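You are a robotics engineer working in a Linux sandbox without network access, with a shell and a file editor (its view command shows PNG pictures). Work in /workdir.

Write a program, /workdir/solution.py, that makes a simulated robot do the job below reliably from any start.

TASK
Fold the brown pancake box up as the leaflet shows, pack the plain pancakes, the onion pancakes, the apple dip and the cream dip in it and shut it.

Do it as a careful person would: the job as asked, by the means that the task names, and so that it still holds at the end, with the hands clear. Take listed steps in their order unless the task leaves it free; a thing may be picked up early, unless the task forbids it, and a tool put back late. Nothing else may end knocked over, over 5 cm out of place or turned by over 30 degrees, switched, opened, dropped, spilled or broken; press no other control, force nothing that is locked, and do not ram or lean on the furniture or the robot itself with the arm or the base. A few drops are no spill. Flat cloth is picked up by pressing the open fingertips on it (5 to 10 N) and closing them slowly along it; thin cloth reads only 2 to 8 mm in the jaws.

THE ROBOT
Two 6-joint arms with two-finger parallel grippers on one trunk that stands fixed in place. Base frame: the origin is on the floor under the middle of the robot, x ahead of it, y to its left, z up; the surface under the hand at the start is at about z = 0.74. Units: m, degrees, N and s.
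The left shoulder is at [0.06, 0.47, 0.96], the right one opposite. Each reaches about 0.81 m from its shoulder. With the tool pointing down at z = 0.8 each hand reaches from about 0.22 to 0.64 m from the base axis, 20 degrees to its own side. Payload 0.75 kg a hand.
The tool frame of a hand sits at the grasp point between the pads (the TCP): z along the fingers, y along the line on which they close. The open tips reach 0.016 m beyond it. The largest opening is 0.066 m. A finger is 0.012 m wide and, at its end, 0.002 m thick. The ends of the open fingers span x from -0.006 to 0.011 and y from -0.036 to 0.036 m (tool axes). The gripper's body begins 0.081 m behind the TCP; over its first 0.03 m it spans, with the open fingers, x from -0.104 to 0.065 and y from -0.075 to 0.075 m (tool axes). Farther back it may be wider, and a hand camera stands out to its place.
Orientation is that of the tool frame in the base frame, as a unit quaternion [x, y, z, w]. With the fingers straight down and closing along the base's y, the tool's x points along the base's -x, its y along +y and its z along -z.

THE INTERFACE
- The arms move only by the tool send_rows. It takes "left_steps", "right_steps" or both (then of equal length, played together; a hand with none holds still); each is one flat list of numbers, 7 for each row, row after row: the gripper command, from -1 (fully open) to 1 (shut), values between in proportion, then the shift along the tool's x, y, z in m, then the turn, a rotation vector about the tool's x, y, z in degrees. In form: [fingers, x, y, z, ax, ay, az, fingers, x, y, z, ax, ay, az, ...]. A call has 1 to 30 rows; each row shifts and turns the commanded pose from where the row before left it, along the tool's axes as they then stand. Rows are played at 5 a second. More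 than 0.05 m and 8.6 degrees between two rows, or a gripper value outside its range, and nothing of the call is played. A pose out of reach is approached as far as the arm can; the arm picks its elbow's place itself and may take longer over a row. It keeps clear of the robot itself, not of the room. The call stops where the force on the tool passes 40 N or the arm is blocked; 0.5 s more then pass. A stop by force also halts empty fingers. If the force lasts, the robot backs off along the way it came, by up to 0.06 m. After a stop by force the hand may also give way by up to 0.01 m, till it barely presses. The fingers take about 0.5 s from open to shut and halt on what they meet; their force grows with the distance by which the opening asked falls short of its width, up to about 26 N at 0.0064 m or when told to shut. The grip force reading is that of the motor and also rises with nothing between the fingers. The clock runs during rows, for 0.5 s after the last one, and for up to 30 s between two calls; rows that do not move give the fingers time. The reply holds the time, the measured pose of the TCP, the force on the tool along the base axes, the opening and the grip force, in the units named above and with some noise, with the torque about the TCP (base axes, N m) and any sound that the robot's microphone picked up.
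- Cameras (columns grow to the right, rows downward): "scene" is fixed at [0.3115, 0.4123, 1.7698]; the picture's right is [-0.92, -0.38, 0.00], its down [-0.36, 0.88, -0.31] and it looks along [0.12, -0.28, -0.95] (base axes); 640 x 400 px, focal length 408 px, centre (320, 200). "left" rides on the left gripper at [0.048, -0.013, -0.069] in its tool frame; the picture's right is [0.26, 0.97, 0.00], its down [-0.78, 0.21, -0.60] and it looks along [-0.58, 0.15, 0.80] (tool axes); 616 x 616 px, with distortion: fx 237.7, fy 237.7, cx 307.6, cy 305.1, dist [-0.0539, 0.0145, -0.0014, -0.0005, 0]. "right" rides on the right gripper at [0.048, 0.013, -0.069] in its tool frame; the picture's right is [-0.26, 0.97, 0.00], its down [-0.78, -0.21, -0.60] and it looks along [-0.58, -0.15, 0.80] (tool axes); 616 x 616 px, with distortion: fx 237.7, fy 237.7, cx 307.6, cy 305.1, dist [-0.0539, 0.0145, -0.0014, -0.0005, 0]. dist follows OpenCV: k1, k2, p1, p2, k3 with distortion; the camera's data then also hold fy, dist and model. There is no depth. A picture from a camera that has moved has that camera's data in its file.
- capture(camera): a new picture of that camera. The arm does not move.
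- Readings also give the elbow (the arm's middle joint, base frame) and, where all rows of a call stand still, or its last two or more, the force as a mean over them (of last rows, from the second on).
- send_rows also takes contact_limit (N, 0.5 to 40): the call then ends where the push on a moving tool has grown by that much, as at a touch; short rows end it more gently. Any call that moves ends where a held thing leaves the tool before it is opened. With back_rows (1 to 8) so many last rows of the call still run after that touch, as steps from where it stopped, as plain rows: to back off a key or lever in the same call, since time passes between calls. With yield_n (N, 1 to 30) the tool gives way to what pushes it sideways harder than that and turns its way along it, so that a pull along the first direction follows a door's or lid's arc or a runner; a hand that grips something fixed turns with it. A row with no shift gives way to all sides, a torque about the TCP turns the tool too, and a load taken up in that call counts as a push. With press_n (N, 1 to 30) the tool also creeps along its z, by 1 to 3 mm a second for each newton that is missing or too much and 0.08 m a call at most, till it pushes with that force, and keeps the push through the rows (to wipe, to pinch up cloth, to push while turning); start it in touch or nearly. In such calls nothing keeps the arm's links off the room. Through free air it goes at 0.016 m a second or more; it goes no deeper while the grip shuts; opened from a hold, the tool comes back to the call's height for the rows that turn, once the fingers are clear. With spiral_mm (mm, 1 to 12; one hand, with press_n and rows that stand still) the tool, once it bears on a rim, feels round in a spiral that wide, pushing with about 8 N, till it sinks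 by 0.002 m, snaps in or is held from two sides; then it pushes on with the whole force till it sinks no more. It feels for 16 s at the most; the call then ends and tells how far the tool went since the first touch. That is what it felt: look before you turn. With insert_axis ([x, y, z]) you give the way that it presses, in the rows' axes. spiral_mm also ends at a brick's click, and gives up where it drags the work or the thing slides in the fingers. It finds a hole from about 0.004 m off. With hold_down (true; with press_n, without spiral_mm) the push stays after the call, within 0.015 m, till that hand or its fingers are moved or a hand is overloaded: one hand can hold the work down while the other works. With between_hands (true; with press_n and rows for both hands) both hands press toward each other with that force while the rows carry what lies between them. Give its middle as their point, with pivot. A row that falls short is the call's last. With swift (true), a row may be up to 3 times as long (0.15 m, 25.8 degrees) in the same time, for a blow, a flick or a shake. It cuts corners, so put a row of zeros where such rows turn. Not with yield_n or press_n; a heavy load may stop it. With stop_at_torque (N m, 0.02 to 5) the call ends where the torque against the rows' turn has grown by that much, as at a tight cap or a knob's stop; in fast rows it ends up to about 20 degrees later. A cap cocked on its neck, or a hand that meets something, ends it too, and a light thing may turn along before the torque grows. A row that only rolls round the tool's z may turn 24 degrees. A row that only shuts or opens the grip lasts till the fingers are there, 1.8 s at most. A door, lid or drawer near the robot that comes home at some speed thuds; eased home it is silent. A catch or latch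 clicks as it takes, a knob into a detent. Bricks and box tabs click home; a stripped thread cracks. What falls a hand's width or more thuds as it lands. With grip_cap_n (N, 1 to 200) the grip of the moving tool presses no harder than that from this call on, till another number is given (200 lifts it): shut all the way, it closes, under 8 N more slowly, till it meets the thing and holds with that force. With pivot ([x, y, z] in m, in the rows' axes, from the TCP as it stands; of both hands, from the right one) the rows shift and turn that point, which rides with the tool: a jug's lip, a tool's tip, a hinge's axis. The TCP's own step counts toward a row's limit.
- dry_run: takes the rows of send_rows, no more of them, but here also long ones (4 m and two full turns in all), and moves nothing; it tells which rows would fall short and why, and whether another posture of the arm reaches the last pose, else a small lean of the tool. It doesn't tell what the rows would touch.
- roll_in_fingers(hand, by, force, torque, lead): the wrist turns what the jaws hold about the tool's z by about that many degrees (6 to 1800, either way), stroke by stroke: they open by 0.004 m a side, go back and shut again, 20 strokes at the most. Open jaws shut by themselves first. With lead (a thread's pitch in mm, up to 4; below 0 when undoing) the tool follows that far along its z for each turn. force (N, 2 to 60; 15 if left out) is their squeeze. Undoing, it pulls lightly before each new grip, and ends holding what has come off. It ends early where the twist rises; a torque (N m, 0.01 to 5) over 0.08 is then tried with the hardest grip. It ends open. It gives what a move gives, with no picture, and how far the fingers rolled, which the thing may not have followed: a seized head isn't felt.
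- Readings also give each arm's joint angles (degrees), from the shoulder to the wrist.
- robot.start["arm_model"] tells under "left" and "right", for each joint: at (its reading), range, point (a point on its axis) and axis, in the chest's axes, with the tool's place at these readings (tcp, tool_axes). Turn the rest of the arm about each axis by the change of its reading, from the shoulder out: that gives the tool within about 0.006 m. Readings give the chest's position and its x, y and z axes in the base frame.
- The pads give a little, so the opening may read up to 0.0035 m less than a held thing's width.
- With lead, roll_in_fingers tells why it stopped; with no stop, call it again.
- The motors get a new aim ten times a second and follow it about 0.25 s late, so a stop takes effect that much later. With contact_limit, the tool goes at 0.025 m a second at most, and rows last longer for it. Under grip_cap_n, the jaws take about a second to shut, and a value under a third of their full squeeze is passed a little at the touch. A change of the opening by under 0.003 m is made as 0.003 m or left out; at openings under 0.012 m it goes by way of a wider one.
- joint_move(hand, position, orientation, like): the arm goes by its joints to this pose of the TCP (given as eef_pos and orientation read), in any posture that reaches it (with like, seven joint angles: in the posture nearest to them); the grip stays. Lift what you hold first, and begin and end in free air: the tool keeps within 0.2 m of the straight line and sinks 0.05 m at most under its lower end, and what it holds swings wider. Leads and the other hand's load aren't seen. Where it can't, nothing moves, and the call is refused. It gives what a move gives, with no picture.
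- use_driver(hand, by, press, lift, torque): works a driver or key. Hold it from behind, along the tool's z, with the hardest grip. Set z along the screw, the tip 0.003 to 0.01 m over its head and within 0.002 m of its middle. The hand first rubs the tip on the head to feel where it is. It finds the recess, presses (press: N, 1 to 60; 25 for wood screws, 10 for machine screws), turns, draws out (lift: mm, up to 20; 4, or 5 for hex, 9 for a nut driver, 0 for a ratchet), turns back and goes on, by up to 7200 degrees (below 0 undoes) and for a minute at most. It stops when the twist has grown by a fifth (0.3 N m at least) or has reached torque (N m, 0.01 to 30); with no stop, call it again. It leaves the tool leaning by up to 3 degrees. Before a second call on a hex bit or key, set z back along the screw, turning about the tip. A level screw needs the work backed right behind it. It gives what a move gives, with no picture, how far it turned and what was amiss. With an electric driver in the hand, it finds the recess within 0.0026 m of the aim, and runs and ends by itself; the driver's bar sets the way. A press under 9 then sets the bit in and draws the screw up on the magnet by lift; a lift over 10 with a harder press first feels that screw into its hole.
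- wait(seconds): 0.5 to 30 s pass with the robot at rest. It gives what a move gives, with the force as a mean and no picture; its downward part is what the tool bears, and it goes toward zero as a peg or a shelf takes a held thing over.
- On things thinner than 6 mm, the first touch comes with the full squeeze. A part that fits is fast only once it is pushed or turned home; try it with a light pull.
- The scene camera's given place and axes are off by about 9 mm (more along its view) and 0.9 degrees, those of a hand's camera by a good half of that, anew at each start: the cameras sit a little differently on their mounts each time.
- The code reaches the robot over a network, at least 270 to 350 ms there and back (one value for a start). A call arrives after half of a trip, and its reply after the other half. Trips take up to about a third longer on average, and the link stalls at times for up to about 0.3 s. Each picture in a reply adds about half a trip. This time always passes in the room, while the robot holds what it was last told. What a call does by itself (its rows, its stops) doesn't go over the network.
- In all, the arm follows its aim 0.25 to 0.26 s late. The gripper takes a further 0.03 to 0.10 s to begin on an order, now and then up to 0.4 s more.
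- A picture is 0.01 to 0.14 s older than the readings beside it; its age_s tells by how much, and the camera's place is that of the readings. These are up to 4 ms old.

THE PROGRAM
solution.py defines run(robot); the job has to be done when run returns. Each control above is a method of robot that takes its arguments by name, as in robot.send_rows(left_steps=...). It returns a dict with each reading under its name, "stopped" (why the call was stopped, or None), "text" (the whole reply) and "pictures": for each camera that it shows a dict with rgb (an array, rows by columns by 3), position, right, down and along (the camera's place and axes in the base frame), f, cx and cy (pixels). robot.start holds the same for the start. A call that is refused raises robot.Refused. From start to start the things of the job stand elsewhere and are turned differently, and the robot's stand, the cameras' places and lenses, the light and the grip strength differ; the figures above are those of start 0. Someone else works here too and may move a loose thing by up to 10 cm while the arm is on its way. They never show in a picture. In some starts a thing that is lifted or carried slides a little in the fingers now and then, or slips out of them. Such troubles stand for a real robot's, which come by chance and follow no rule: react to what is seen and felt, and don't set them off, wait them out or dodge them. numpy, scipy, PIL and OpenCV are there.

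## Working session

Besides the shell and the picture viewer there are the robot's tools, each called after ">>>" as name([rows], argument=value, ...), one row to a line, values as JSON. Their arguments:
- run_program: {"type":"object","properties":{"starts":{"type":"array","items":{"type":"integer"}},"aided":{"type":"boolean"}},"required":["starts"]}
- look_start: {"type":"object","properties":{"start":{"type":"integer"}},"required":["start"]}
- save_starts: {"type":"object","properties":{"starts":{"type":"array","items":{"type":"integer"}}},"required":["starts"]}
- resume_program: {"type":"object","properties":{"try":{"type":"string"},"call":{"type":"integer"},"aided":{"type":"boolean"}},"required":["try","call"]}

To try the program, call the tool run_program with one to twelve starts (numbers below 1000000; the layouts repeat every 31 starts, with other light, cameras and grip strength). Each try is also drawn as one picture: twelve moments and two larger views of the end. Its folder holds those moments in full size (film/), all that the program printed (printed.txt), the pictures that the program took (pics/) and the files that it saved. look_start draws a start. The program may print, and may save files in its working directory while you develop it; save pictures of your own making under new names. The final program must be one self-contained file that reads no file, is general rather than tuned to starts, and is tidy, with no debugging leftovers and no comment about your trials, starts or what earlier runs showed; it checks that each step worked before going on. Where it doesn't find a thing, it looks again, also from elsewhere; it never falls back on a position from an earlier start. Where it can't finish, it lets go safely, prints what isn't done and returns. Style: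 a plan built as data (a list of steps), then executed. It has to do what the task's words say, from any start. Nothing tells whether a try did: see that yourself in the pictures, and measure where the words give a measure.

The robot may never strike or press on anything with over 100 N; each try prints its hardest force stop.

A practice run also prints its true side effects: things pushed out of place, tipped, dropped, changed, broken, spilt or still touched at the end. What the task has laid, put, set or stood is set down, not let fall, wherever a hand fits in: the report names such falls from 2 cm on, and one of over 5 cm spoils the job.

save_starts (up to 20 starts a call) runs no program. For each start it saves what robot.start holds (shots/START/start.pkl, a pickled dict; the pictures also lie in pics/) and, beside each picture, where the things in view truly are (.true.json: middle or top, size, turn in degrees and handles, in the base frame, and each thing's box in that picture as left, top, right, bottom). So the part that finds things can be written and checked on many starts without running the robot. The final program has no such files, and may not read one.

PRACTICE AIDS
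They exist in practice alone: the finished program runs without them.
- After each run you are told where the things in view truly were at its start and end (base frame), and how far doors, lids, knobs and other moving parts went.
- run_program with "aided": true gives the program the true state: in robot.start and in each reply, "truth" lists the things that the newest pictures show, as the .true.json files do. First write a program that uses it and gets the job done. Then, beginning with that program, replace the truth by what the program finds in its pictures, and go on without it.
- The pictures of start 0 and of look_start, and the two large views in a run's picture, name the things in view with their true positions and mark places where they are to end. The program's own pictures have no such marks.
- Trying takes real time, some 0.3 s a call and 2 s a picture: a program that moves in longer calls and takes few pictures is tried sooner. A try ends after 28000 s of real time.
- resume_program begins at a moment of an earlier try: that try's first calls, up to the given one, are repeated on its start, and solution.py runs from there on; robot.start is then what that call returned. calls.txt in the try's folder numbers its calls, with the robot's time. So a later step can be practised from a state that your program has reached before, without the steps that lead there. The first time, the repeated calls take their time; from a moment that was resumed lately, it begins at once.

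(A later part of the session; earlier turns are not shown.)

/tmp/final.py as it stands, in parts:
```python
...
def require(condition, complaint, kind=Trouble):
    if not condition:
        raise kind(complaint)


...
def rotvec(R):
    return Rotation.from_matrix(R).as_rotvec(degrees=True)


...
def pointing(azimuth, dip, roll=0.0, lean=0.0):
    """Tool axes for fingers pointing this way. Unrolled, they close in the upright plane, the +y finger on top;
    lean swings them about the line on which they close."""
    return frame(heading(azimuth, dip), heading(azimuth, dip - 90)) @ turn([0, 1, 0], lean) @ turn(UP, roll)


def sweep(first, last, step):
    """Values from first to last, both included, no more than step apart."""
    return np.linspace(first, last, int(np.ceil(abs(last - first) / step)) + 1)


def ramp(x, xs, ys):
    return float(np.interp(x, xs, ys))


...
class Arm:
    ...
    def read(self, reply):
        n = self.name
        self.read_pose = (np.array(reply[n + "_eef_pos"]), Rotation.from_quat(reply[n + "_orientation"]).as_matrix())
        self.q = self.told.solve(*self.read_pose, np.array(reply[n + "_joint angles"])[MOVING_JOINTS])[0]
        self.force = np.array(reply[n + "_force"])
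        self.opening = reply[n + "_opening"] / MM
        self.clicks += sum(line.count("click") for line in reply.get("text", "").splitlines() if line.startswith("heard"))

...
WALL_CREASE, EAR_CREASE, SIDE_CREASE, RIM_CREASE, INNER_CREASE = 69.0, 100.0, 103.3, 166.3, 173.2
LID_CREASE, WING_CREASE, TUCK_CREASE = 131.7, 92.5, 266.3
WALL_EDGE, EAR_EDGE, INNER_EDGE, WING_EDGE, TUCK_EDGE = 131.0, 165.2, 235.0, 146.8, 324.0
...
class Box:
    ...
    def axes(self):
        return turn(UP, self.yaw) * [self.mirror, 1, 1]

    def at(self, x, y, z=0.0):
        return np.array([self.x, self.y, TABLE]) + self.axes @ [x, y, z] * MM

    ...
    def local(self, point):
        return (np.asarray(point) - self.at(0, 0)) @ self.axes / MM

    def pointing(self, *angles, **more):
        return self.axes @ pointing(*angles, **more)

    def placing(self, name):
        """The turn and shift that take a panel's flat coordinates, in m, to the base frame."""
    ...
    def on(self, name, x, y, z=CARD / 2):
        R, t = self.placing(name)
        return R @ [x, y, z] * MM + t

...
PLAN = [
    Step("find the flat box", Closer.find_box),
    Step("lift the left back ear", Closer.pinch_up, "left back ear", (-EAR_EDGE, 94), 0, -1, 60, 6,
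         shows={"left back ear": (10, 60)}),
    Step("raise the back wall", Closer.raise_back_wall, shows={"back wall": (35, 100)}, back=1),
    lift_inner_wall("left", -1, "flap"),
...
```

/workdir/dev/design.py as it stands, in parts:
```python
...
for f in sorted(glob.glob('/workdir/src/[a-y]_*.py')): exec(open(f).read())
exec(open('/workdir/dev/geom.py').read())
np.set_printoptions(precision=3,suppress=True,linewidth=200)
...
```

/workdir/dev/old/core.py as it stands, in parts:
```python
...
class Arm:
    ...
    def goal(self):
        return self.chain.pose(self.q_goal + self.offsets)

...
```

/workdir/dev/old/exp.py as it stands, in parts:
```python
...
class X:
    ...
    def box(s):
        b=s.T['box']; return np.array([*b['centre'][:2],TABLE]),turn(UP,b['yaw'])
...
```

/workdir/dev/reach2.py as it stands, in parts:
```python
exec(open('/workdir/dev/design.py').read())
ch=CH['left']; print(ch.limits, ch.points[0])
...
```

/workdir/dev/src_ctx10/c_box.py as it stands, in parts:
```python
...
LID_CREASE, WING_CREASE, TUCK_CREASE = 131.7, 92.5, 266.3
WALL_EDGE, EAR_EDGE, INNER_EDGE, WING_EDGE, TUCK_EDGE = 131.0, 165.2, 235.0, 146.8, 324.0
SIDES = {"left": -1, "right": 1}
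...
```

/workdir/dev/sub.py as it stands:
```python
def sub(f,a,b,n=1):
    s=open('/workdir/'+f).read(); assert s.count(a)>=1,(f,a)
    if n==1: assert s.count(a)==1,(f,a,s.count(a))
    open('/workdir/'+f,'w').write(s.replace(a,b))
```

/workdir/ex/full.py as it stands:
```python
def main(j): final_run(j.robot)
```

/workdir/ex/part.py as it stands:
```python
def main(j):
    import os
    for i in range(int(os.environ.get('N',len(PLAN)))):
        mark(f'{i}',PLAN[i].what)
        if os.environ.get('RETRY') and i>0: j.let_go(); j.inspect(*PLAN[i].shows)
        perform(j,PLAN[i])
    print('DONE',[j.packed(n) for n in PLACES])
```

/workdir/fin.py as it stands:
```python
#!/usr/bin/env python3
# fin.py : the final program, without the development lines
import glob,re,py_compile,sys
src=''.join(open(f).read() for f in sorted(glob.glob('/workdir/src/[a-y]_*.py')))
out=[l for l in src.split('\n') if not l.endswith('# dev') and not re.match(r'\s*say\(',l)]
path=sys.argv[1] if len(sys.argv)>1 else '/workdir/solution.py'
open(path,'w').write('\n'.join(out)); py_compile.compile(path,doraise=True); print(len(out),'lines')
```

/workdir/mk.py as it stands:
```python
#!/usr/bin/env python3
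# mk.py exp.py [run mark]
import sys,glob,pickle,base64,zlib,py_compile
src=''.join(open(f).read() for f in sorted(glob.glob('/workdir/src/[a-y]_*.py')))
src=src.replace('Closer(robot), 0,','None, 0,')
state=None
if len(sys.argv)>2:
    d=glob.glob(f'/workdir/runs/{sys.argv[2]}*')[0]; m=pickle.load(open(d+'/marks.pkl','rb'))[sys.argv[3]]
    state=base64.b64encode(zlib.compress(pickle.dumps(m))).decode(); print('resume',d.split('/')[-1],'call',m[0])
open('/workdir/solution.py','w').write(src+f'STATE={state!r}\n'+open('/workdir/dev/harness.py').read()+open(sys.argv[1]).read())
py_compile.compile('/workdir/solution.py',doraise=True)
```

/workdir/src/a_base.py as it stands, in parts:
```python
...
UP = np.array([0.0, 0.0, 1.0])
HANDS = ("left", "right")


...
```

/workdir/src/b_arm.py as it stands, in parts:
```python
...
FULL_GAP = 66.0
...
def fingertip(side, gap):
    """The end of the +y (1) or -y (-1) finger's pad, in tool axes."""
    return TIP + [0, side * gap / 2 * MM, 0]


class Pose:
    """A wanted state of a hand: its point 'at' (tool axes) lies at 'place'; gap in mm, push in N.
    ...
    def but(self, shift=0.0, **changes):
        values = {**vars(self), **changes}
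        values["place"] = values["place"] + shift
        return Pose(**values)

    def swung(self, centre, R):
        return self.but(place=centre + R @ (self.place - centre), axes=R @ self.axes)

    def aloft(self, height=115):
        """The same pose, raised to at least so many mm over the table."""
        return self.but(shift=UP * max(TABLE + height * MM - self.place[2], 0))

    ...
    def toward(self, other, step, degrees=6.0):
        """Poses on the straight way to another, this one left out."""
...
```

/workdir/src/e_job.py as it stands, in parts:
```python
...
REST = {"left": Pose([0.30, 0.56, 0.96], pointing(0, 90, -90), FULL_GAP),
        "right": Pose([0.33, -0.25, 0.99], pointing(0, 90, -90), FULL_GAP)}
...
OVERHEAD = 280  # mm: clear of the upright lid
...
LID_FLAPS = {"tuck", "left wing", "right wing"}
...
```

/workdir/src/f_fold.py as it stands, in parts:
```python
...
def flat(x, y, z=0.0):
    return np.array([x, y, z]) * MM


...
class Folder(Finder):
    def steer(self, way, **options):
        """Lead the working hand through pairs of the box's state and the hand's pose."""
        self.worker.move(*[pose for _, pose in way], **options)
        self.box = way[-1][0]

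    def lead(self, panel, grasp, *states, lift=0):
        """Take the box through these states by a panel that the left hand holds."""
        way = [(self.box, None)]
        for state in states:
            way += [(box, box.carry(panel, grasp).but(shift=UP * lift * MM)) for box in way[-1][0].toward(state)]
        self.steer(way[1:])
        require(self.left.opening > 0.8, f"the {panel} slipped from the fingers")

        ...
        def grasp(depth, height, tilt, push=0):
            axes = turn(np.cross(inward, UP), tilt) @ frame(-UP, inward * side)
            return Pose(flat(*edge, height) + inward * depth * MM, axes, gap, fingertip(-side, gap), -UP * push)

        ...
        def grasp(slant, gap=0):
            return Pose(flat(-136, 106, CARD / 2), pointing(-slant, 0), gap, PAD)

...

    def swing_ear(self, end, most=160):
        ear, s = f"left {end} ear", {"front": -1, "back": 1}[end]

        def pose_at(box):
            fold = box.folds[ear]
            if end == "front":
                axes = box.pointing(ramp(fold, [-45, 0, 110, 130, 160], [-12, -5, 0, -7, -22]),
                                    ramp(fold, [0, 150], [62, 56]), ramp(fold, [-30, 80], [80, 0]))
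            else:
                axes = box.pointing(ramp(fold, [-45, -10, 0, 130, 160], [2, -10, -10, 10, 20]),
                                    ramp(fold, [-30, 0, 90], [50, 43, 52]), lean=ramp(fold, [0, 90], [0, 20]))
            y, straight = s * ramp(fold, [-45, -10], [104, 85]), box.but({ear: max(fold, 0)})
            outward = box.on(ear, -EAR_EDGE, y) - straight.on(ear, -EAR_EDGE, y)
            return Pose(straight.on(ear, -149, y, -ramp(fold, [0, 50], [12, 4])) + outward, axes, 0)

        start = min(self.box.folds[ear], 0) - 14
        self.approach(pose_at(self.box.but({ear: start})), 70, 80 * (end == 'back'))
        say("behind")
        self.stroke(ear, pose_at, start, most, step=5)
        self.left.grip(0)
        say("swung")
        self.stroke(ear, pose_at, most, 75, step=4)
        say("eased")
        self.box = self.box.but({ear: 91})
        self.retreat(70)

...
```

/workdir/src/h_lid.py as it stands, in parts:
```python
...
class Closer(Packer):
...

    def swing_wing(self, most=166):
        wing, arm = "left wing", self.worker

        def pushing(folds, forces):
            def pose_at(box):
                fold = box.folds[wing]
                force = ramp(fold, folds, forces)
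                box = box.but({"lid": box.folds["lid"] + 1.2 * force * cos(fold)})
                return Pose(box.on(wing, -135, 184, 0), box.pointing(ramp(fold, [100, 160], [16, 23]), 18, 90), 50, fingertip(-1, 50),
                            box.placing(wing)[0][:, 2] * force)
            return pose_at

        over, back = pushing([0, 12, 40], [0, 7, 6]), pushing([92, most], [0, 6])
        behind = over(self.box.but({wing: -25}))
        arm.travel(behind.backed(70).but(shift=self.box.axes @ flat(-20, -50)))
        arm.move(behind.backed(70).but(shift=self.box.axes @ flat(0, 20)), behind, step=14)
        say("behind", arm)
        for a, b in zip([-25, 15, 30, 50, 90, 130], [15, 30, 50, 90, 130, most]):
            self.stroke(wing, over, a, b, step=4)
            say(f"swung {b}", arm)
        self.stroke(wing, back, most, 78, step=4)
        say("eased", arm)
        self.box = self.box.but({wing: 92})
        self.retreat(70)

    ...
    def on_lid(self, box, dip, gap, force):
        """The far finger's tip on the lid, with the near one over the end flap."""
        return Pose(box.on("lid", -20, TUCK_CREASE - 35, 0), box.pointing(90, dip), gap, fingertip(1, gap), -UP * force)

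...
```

```bash
cd /workdir; grep -E "^==|Could|STOP|NOTE|scan|in box|spot" runs/071_start52/printed.txt | cut -c1-170; grep -E "^#[0-9]+ (hold|ironed|gripped|raised|pinched)" runs/071_start52/printed.txt | cut -c1-110
```

```text
== 0 find the flat box #0 t=0 
== 1 lift the left back ear #34 t=86 
== 2 raise the back wall #49 t=121 
== 3 lift the left inner wall #72 t=178 
== 4 lift the front wall #85 t=214 
== 5 raise the front wall #98 t=254 
== 6 crease the front wall #110 t=295 
== 7 crease the back wall #127 t=341 
== 8 swing in the left back ear #156 t=421 
== 9 swing in the left front ear #163 t=451 
== 10 square the left back ear #174 t=483 
== 11 square the left front ear #181 t=506 
== 12 stand the long walls upright for the left end #187 t=518 
== 13 raise the left outer wall #205 t=562 
== 14 roll the left inner wall down #215 t=596 
#220 STOP stopped in row 4 (left hand): the held thing left the tool; the commanded pose is now the measured one
#225 STOP stopped in row 5 (left hand): the held thing left the tool; the commanded pose is now the measured one
#225 NOTE heard: click, click
== 15 press the left tabs home #229 t=628 
== 16 turn the box round #238 t=646 
== 17 lift the right inner wall #261 t=706 
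== 18 swing in the right back ear #277 t=751 
== 19 swing in the right front ear #284 t=780 
== 20 square the right back ear #295 t=812 
== 21 square the right front ear #301 t=829 
== 22 stand the long walls upright for the right end #307 t=840 
== 23 raise the right outer wall #307 t=840 
== 24 roll the right inner wall down #317 t=870 
#322 STOP stopped in row 4 (left hand): the held thing left the tool; the commanded pose is now the measured one
#327 STOP stopped in row 4 (left hand): the held thing left the tool; the commanded pose is now the measured one
#327 NOTE heard: click, click
== 25 press the right tabs home #331 t=903 
== 26 turn the box back #339 t=920 
== 27 pack the plain pancakes #362 t=979 
spot plain pancakes [ 0.61 -0.04  0.74] 4
spot plain pancakes [ 0.61 -0.04  0.74] 1
spot plain pancakes [0.29 0.13 0.74] 8
spot plain pancakes [0.29 0.13 0.74] 1
in box {'onion pancakes': array([297.67,  56.47]), 'apple dip': array([325.68, 148.86]), 'plain pancakes': array([-34.86,  34.32])}
== 28 pack the onion pancakes #397 t=1066 
spot onion pancakes [ 0.5  -0.09  0.74] 1
spot onion pancakes [ 0.5  -0.09  0.74] 0
spot onion pancakes [0.28 0.12 0.74] 3
spot onion pancakes [0.28 0.12 0.74] 0
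in box {'apple dip': array([325.55, 148.74]), 'plain pancakes': array([-35.84,  34.4 ]), 'onion pancakes': array([34.33, 34.84])}
== 29 pack the apple dip #431 t=1154 
spot apple dip [ 0.59 -0.11  0.74] 1
spot apple dip [ 0.59 -0.11  0.74] 1
spot apple dip [0.28 0.12 0.74] 2
spot apple dip [0.28 0.12 0.74] 0
in box {'plain pancakes': array([-36.92,  33.45]), 'onion pancakes': array([33.32, 34.92]), 'apple dip': array([-36.8 , -26.68])}
== 30 pack the cream dip #465 t=1244 
spot cream dip [ 0.52 -0.01  0.74] 1
spot cream dip [ 0.52 -0.01  0.74] 0
spot cream dip [0.29 0.12 0.74] 1
spot cream dip [0.29 0.12 0.74] 0
in box {'plain pancakes': array([-35.9 ,  33.41]), 'onion pancakes': array([34.34, 34.84]), 'cream dip': array([ 35.42, -25.36]), 'apple dip': array([-36.81, -26.66])}
== 31 see that all four tubs are in the box #503 t=1339 
== 32 bend the lid's end flap #503 t=1339 
== 33 bend the lid's left wing #525 t=1396 
== 34 bend the lid's right wing #541 t=1443 
== 35 lower the lid #566 t=1516 
== 36 shut the lid #581 t=1566 
#589 STOP stopped in row 3 (left hand): the held thing left the tool; the commanded pose is now the measured one
== 37 take the hands away #606 t=1624 
== end  #608 t=1631 
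#39 pinched l(-164,94,-1) e(1.2,-0.2,-1.0) F(-1,5,14) op59.7 | 
#40 raised l(-140,93,51) e(1.2,-1.0,-1.2) F(-3,-7,13) op58.5 | 
#52 gripped l(-125,106,28) e(1.6,-0.2,2.0) F(1,-2,-3) op1.7 | 
#64 hold r(211,-25,0) e(0.7,-1.0,-2.9) F(6,-8,18) op59.9 | 
#77 pinched l(-240,-33,-1) e(-2.3,-1.0,-0.8) F(-3,-1,17) op65.5 | 
#78 raised l(-217,-33,52) e(-3.0,-1.1,0.6) F(-3,-1,18) op60.6 | 
#90 pinched l(55,-133,-0) e(-0.4,-2.4,-0.1) F(-3,-5,22) op65.5 | 
#91 raised l(54,-116,47) e(-1.1,-2.7,2.4) F(-6,-10,25) op61.2 | 
#209 raised l(-100,-17,108) e(-4.0,2.8,0.8) F(-2,1,4) op0.0 | 
#214 ironed l(-59,-17,62) e(-2.8,2.9,0.3) F(-7,8,10) op0.0 | 
#249 gripped l(-100,-19,36) e(0.4,1.3,0.4) F(-0,-1,3) op8.6 | 
#264 hold r(86,-13,59) e(0.4,2.7,-3.9) F(8,12,27) op60.0 | 
#269 pinched l(-240,-32,-1) e(-2.5,-0.0,-0.5) F(-3,0,18) op65.5 | 
#270 raised l(-218,-32,52) e(-3.6,0.0,0.4) F(-8,7,21) op60.6 | 
#311 raised l(-97,-20,107) e(-0.8,0.1,0.0) F(-3,7,5) op0.0 | 
#316 ironed l(-55,-20,61) e(0.9,-0.1,-0.1) F(-1,-6,10) op0.0 | 
#350 gripped l(-100,-20,36) e(0.1,-0.3,-0.3) F(1,-6,6) op8.4 | 
#370 gripped r(252,168,21) e(-0.7,-1.1,-0.8) F(7,-10,5) op49.0 | 
#389 gripped l(66,-141,16) e(-0.1,1.5,-1.5) F(-1,-0,3) op48.5 | 
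#403 gripped r(299,57,21) e(0.7,0.3,-0.9) F(6,-10,3) op49.2 | 
#423 gripped l(73,-143,16) e(-0.3,1.4,-1.6) F(2,1,4) op51.7 | 
#437 gripped r(328,148,22) e(1.1,0.5,-0.1) F(8,-14,5) op54.0 | 
#457 gripped l(75,-145,15) e(0.3,-0.0,-2.5) F(1,-0,4) op50.7 | 
#475 gripped r(220,83,22) e(0.0,1.1,-0.4) F(-3,2,1) op53.0 | 
#495 gripped l(76,-142,17) e(0.4,1.9,-1.2) F(-0,-0,6) op50.9 | 
#511 hold r(86,-19,59) e(0.5,-2.6,-4.2) F(4,-4,26) op60.0 | 
#514 gripped l(-63,72,227) e(-0.7,1.8,-2.3) F(-1,-5,4) op1.7 | 
#547 hold l(85,-16,61) e(-0.6,-0.3,-1.9) F(-4,-2,26) op60.0 | 
#569 hold r(99,-21,64) e(-0.6,-5.7,-1.5) F(6,-10,31) op60.0 | 
```

View /workdir/runs/071_start52/film.png

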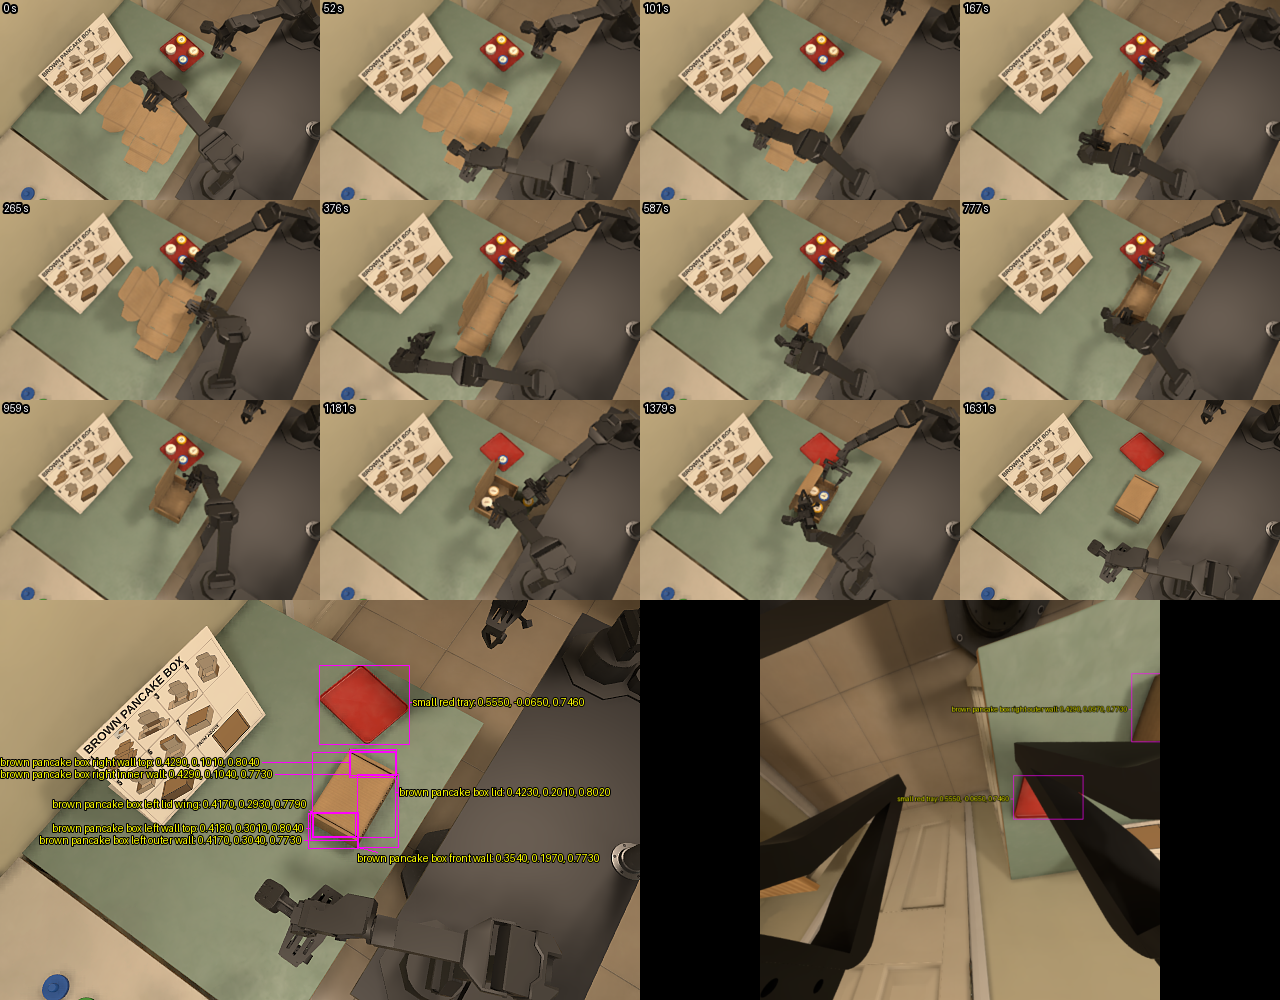

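```bash
cd /workdir && ./fin.py /tmp/final.py && (python3 -m pyflakes /tmp/final.py 2>&1 | head); awk 'length>125{print FILENAME": "FNR": "length}' src/*.py | head -40; python3 - <<'E'
import re,ast
s=open('/tmp/final.py').read()
t=ast.parse(s)
names=[n.name for n in ast.walk(t) if isinstance(n,(ast.FunctionDef,ast.ClassDef))]+[n.id for a in t.body if isinstance(a,ast.Assign) for x in a.targets for n in ast.walk(x) if isinstance(n,ast.Name)]+[a.asname or a.name for i in t.body if isinstance(i,(ast.Import,ast.ImportFrom)) for a in i.names]
print([n for n in set(names) if len(re.findall(r'\b'+n+r'\b',s))<2])
print([l for l in s.split('\n') if 'print(' in l or 'dev' in l])
print(re.findall(r'\n{4,}',s).__len__(), s[:200])
print([l for l in s.split('\n') if "'" in l and '"""' not in l and '#' not in l][:10])
E
grep -n "expected\|self.seen" /tmp/final.py
```

```text
1590 lines
python3.13: No module named pyflakes
src/b_arm.py: 199: 127
src/b_arm.py: 279: 129
src/b_arm.py: 281: 129
src/d_see.py: 198: 146
src/e_job.py: 20: 129
src/e_job.py: 103: 126
src/f_fold.py: 118: 137
src/f_fold.py: 166: 128
src/g_pack.py: 128: 127
src/g_pack.py: 145: 126
src/h_lid.py: 33: 134
src/h_lid.py: 112: 133
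['INNER_EDGE', 'WING_EDGE', 'run', 'swung', 'HANDS']
['        print(f"Could not {step.what}: {trouble}.")', '        print("The box is folded, packed and shut.")', '        print(f"Stopped, since {trouble}. Not done: {\'; \'.join(step.what for step in PLAN[index:])}.")']
1 import copy
import re
from collections import Counter
from contextlib import suppress
from functools import cached_property

import cv2
import numpy as np
from scipy.ndimage import map_coordinates
fro
['                raise Trouble(f"the {self.name} arm\'s move was refused: {why}")', "        self.approach(pose_at(self.box.but({ear: start})), 70, 80 * (end == 'back'))", '    Step("bend the lid\'s end flap", Closer.bend_tuck, hold="wall", shows={"tuck": (45, 100)}),', '    Step("bend the lid\'s left wing", Closer.swing_wing, hold="wall", shows={"left wing": (78, 115)}),', '    Step("bend the lid\'s right wing", Closer.swing_far_wing, shows={"right wing": (78, 115)}),', '        print(f"Stopped, since {trouble}. Not done: {\'; \'.join(step.what for step in PLAN[index:])}.")']
619:        self.view, self.expected = view, names
799:        self.calibrated = self.seen = False
872:        self.seen = True
1460:        carried, self.carried, self.seen = self.carried, None, False
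```

```bash
cd /workdir && cp -r src /tmp/src_before_tidy && ./fin.py /tmp/final0.py && awk 'length>120 && !/# dev$/{print FILENAME":"FNR": "$0}' src/*.py; grep -n "HANDS\|INNER_EDGE\|WING_EDGE" dev/harness.py ex/full.py
```

```text
1590 lines
src/b_arm.py:159:         self.clicks += sum(line.count("click") for line in reply.get("text", "").splitlines() if line.startswith("heard"))
src/b_arm.py:199:         return min(min(np.abs(q - self.chain.limits.T).min(), q[4] - 15) if miss < 0.002 else -np.inf for q, miss in solutions)
src/b_arm.py:279:             way = [self.chain.placed(start + (end - start) * k, PALM, first + (last - first) * k) for k in np.linspace(0, 1, 17)]
src/b_arm.py:281:             rows = np.cumsum([0] + [max(np.linalg.norm(places[i + 1] - places[i]) / 0.04, np.abs(way[i + 1] - way[i]).max() / 14,
src/b_arm.py:282:                                         np.linalg.norm(rotvec(turns[i + 1] @ turns[i].T)) / 7, 1e-3) for i in range(16)])
src/e_job.py:10:                     (0.10, 0.08, 0.17, -150, 90, -90), (0.02, 0.14, 0.15, -80, 90, -90), (0.0, 0.05, 0.12, -90, 50, 180),
src/e_job.py:20:     return [Pose([centre[0] + x, centre[1] + y, TABLE + height], pointing(*angles), FULL_GAP) for x, y, height, *angles in looks]
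src/e_job.py:51:         require(matches > 500 and min(agreement([view], box) for view in views) > 0.72, "the flat box does not show clearly")
src/e_job.py:103:         end_on = not lost and self.box.folds["back wall"] > 30 and self.box.axes[1, 0] < -0.95 and not LID_FLAPS & set(panels)
src/f_fold.py:27:     return Pose(box.on(panel, *spot, 0), box.pointing(azimuth, dip), gap, fingertip(-1, gap) - flat(0, 0, depth - inset))
src/f_fold.py:118:         self.lead(ear, grasp(40), *[self.box.but({"back wall": w, ear: e}) for w, e in [(110, 0), (132, -7), (110, 0), (70, 4)]], lift=2)
src/f_fold.py:159:             axes = box.pointing(ramp(fold, [45, 70, 95, 122], [4, -12, -12, -25]), ramp(fold, [95, 122, 134], [25, 55, 68]))
src/f_fold.py:166:         """Push a long wall over to an angle, or so many mm beyond where its ears bear on the floor. Let it come back gently."""
src/f_fold.py:256:         return Pose(self.box.at(x, -20, z), self.box.pointing(0, dip, 90 + 90 * mirror, 10), gap, fingertip(-mirror, gap))
src/f_fold.py:308:         arm.press([pose.but(push=-UP * force) for force in sweep(19, 34, 3)], lambda: arm.clicks > 1 and arm.force[2] > 27)
src/g_pack.py:128:         require(self.box.local(foot)[0] > SIDE_CREASE or self.box.local(foot)[1] < -WALL_CREASE, f"the {name} is out of reach")
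src/g_pack.py:145:         """The left hand's axes for taking a tub, if it can do so as it has to hold it in the box, and for setting it down."""
src/h_lid.py:33:                 return Pose(box.on(wing, -135, 184, 0), box.pointing(ramp(fold, [100, 160], [16, 23]), 18, 90), 50, fingertip(-1, 50),
src/h_lid.py:69:         x, y, z = box.local(box.on("lid", -20, TUCK_CREASE - 35, 0)) - box.local(box.on("tuck", -20, TUCK_CREASE + inset, 0))
src/h_lid.py:112:         self.steer([(b, self.on_lid(b, 85, FULL_GAP, 6)) for b in self.box.toward(self.box.but({"lid": 89, "tuck": 90}), degrees=2)])
src/h_lid.py:141:             for pose in [arm.goal.aloft(OVERHEAD), REST["left"].aloft(OVERHEAD)] * (arm is self.left) + [REST[arm.name]]:
```

```bash
cd /workdir && cat > /tmp/tidy.py <<'E'
exec(open('/workdir/dev/sub.py').read())
sub('src/a_base.py','import copy\n','''"""Folds the brown pancake box, packs the four tubs into it and shuts it.

Both arms first learn their own errors from pictures of the flat blank. The left hand then does the folding while
the right one holds the box down, and the right hand brings the tubs, which the left one stows. PLAN, at the end of
this file, lists the steps; each is checked by picture or by feel, and is tried again where it has not worked.
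"""
import copy
''')
sub('src/a_base.py','HANDS = ("left", "right")\n','')
sub('dev/design.py',"exec(open('/workdir/dev/geom.py').read())","HANDS=('left','right'); exec(open('/workdir/dev/geom.py').read())")
sub('src/b_arm.py','''    def swung(self, centre, R):
        return self.but(place=centre + R @ (self.place - centre), axes=R @ self.axes)

''','')
sub('src/c_box.py','WALL_EDGE, EAR_EDGE, INNER_EDGE, WING_EDGE, TUCK_EDGE = 131.0, 165.2, 235.0, 146.8, 324.0','WALL_EDGE, EAR_EDGE, TUCK_EDGE = 131.0, 165.2, 324.0')
sub('src/d_see.py','self.view, self.expected = view, names','self.view = view')
sub('src/b_arm.py','''        self.clicks += sum(line.count("click") for line in reply.get("text", "").splitlines() if line.startswith("heard"))
''','''        sounds = [line for line in reply.get("text", "").splitlines() if line.startswith("heard")]
        self.clicks += sum(line.count("click") for line in sounds)
''')
sub('src/b_arm.py','''        return min(min(np.abs(q - self.chain.limits.T).min(), q[4] - 15) if miss < 0.002 else -np.inf for q, miss in solutions)
''','''        return min(min(np.abs(q - self.chain.limits.T).min(), q[4] - 15) if miss < 0.002 else -np.inf
                   for q, miss in solutions)
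''')
sub('src/b_arm.py','''first + (last - first) * k) for k in np.linspace(0, 1, 17)]
''','''first + (last - first) * k)
                   for k in np.linspace(0, 1, 17)]
''')
sub('src/b_arm.py','''            rows = np.cumsum([0] + [max(np.linalg.norm(places[i + 1] - places[i]) / 0.04, np.abs(way[i + 1] - way[i]).max() / 14,
                                        np.linalg.norm(rotvec(turns[i + 1] @ turns[i].T)) / 7, 1e-3) for i in range(16)])
''','''            rows = np.cumsum([0] + [max(np.linalg.norm(places[i + 1] - places[i]) / 0.04,
                                        np.abs(way[i + 1] - way[i]).max() / 14,
                                        np.linalg.norm(rotvec(turns[i + 1] @ turns[i].T)) / 7, 1e-3)
                                    for i in range(16)])
''')
sub('src/e_job.py','''                    (0.10, 0.08, 0.17, -150, 90, -90), (0.02, 0.14, 0.15, -80, 90, -90), (0.0, 0.05, 0.12, -90, 50, 180),
                    (0.03, 0.0, 0.13, -80, 55, 90), (0.0, 0.04, 0.13, 150, 70, 90)],''','''                    (0.10, 0.08, 0.17, -150, 90, -90), (0.02, 0.14, 0.15, -80, 90, -90),
                    (0.0, 0.05, 0.12, -90, 50, 180), (0.03, 0.0, 0.13, -80, 55, 90), (0.0, 0.04, 0.13, 150, 70, 90)],''')
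sub('src/e_job.py','pointing(*angles), FULL_GAP) for x, y, height, *angles in looks]','pointing(*angles), FULL_GAP)\n            for x, y, height, *angles in looks]')
sub('src/e_job.py','''for view in views) > 0.72, "the flat box does not show clearly")''','''for view in views) > 0.72,
                "the flat box does not show clearly")''')
sub('src/e_job.py','''        end_on = not lost and self.box.folds["back wall"] > 30 and self.box.axes[1, 0] < -0.95 and not LID_FLAPS & set(panels)
''','''        squarely = self.box.folds["back wall"] > 30 and self.box.axes[1, 0] < -0.95
        end_on = squarely and not lost and not LID_FLAPS & set(panels)
''')
sub('src/f_fold.py','''    return Pose(box.on(panel, *spot, 0), box.pointing(azimuth, dip), gap, fingertip(-1, gap) - flat(0, 0, depth - inset))
''','''    pad = fingertip(-1, gap) - flat(0, 0, depth - inset)
    return Pose(box.on(panel, *spot, 0), box.pointing(azimuth, dip), gap, pad)
''')
sub('src/f_fold.py','''        self.lead(ear, grasp(40), *[self.box.but({"back wall": w, ear: e}) for w, e in [(110, 0), (132, -7), (110, 0), (70, 4)]], lift=2)
''','''        over_and_back = [(110, 0), (132, -7), (110, 0), (70, 4)]
        self.lead(ear, grasp(40), *[self.box.but({"back wall": w, ear: e}) for w, e in over_and_back], lift=2)
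''')
sub('src/f_fold.py','''[4, -12, -12, -25]), ramp(fold, [95, 122, 134], [25, 55, 68]))''','''[4, -12, -12, -25]),
                                ramp(fold, [95, 122, 134], [25, 55, 68]))''')
sub('src/f_fold.py','''        """Push a long wall over to an angle, or so many mm beyond where its ears bear on the floor. Let it come back gently."""''','''        """Push a long wall over to an angle, or so many mm beyond where its ears bear on the floor.
        Let it come back gently."""''')
sub('src/f_fold.py','''        return Pose(self.box.at(x, -20, z), self.box.pointing(0, dip, 90 + 90 * mirror, 10), gap, fingertip(-mirror, gap))
''','''        axes = self.box.pointing(0, dip, 90 + 90 * mirror, 10)
        return Pose(self.box.at(x, -20, z), axes, gap, fingertip(-mirror, gap))
''')
sub('src/f_fold.py','''sweep(19, 34, 3)], lambda: arm.clicks''','''sweep(19, 34, 3)],
                  lambda: arm.clicks''')
sub('src/f_fold.py',"(end == 'back')",'(end == "back")')
sub('src/g_pack.py','''        require(self.box.local(foot)[0] > SIDE_CREASE or self.box.local(foot)[1] < -WALL_CREASE, f"the {name} is out of reach")
''','''        along, across, _ = self.box.local(foot)
        require(along > SIDE_CREASE or across < -WALL_CREASE, f"the {name} is out of reach")
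''')
sub('src/g_pack.py','''        """The left hand's axes for taking a tub, if it can do so as it has to hold it in the box, and for setting it down."""''','''        """The left hand's axes for taking a tub as it has to be held in the box (or None), and for setting it down."""''')
sub('src/h_lid.py','''                return Pose(box.on(wing, -135, 184, 0), box.pointing(ramp(fold, [100, 160], [16, 23]), 18, 90), 50, fingertip(-1, 50),
                            box.placing(wing)[0][:, 2] * force)''','''                return Pose(box.on(wing, -135, 184, 0), box.pointing(ramp(fold, [100, 160], [16, 23]), 18, 90), 50,
                            fingertip(-1, 50), box.placing(wing)[0][:, 2] * force)''')
sub('src/h_lid.py','''        x, y, z = box.local(box.on("lid", -20, TUCK_CREASE - 35, 0)) - box.local(box.on("tuck", -20, TUCK_CREASE + inset, 0))
''','''        far, near = box.on("lid", -20, TUCK_CREASE - 35, 0), box.on("tuck", -20, TUCK_CREASE + inset, 0)
        _, y, z = box.local(far) - box.local(near)
''')
sub('src/h_lid.py','''        self.steer([(b, self.on_lid(b, 85, FULL_GAP, 6)) for b in self.box.toward(self.box.but({"lid": 89, "tuck": 90}), degrees=2)])
''','''        shut = self.box.but({"lid": 89, "tuck": 90})
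        self.steer([(b, self.on_lid(b, 85, FULL_GAP, 6)) for b in self.box.toward(shut, degrees=2)])
''')
sub('src/h_lid.py','''            for pose in [arm.goal.aloft(OVERHEAD), REST["left"].aloft(OVERHEAD)] * (arm is self.left) + [REST[arm.name]]:
''','''            over_the_lid = [arm.goal.aloft(OVERHEAD), REST["left"].aloft(OVERHEAD)] if arm is self.left else []
            for pose in [*over_the_lid, REST[arm.name]]:
''')
sub('src/h_lid.py','''    def swing_wing(self, most=166):
''','''    def swing_wing(self, most=166):
        """Bend the wing at the worker's end of the lid over, so far that it springs back to a right angle."""
''')
sub('src/f_fold.py','''    def swing_ear(self, end, most=160):
''','''    def swing_ear(self, end, most=160):
        """Sweep an ear into the box, so far that it springs back to a right angle."""
''')
sub('fin.py',"open(path,'w').write('\\n'.join(out))","open(path,'w').write(re.sub(r'\\n{4,}','\\n\\n\\n','\\n'.join(out)))")
E
python3 /tmp/tidy.py && ./fin.py /tmp/final.py && awk 'length>120' /tmp/final.py; (FAST=1 T=1 python3 dev/mock.py ex/part.py 9 | tail -1 & RETRY=1 FAST=1 T=1 python3 dev/mock.py ex/part.py 13 | grep -E "MOCK|TROUB|DONE|Error"; wait); grep -n "^# ----" -B3 /tmp/final.py | head -50
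```

```text
1612 lines
DONE [np.True_, np.True_, np.True_, np.True_]
DONE [np.True_, np.True_, np.True_, np.True_]
34-        raise kind(complaint)
35-
36-
37:# ---------------------------------------------------------------- geometry
--
94-    return float(np.interp(x, xs, ys))
95-
96-
97:# ---------------------------------------------------------------- the arms
--
396-        self.unsure = False
397-
398-
399:# ---------------------------------------------------------------- the box
--
511-        return np.c_[flat, np.full(len(flat), z)] * MM @ R.T + t
512-
513-
514:# ---------------------------------------------------------------- seeing
--
773-    return found
774-
775-
776:# ---------------------------------------------------------------- finding the box
--
878-            self.search_scene()
879-            require(self.look_down(*panels), "the box is not to be found")
880-        self.seen = True
881:# ---------------------------------------------------------------- folding
--
1198-            self.inspect(*[ear for ear in ("left back ear", "left front ear") if self.box.folds[ear] < 45])
1199-
1200-
1201:# ---------------------------------------------------------------- packing
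--
1366-            require(self.packed(name), f"the {name} is not in its place in the box")
1367-
1368-
1369:# ---------------------------------------------------------------- the lid
--
1496-                    arm.travel(pose)
1497-
1498-
1499:# ---------------------------------------------------------------- the plan
```

```bash
cd /workdir && printf '\n\n' | cat - src/f_fold.py > /tmp/f && mv /tmp/f src/f_fold.py && ./fin.py /tmp/final.py && grep -n "^# ---.* folding" -B3 /tmp/final.py; ./mk.py ex/full.py
```

```text
1614 lines
880-        self.seen = True
881-
882-
883:# ---------------------------------------------------------------- folding
```

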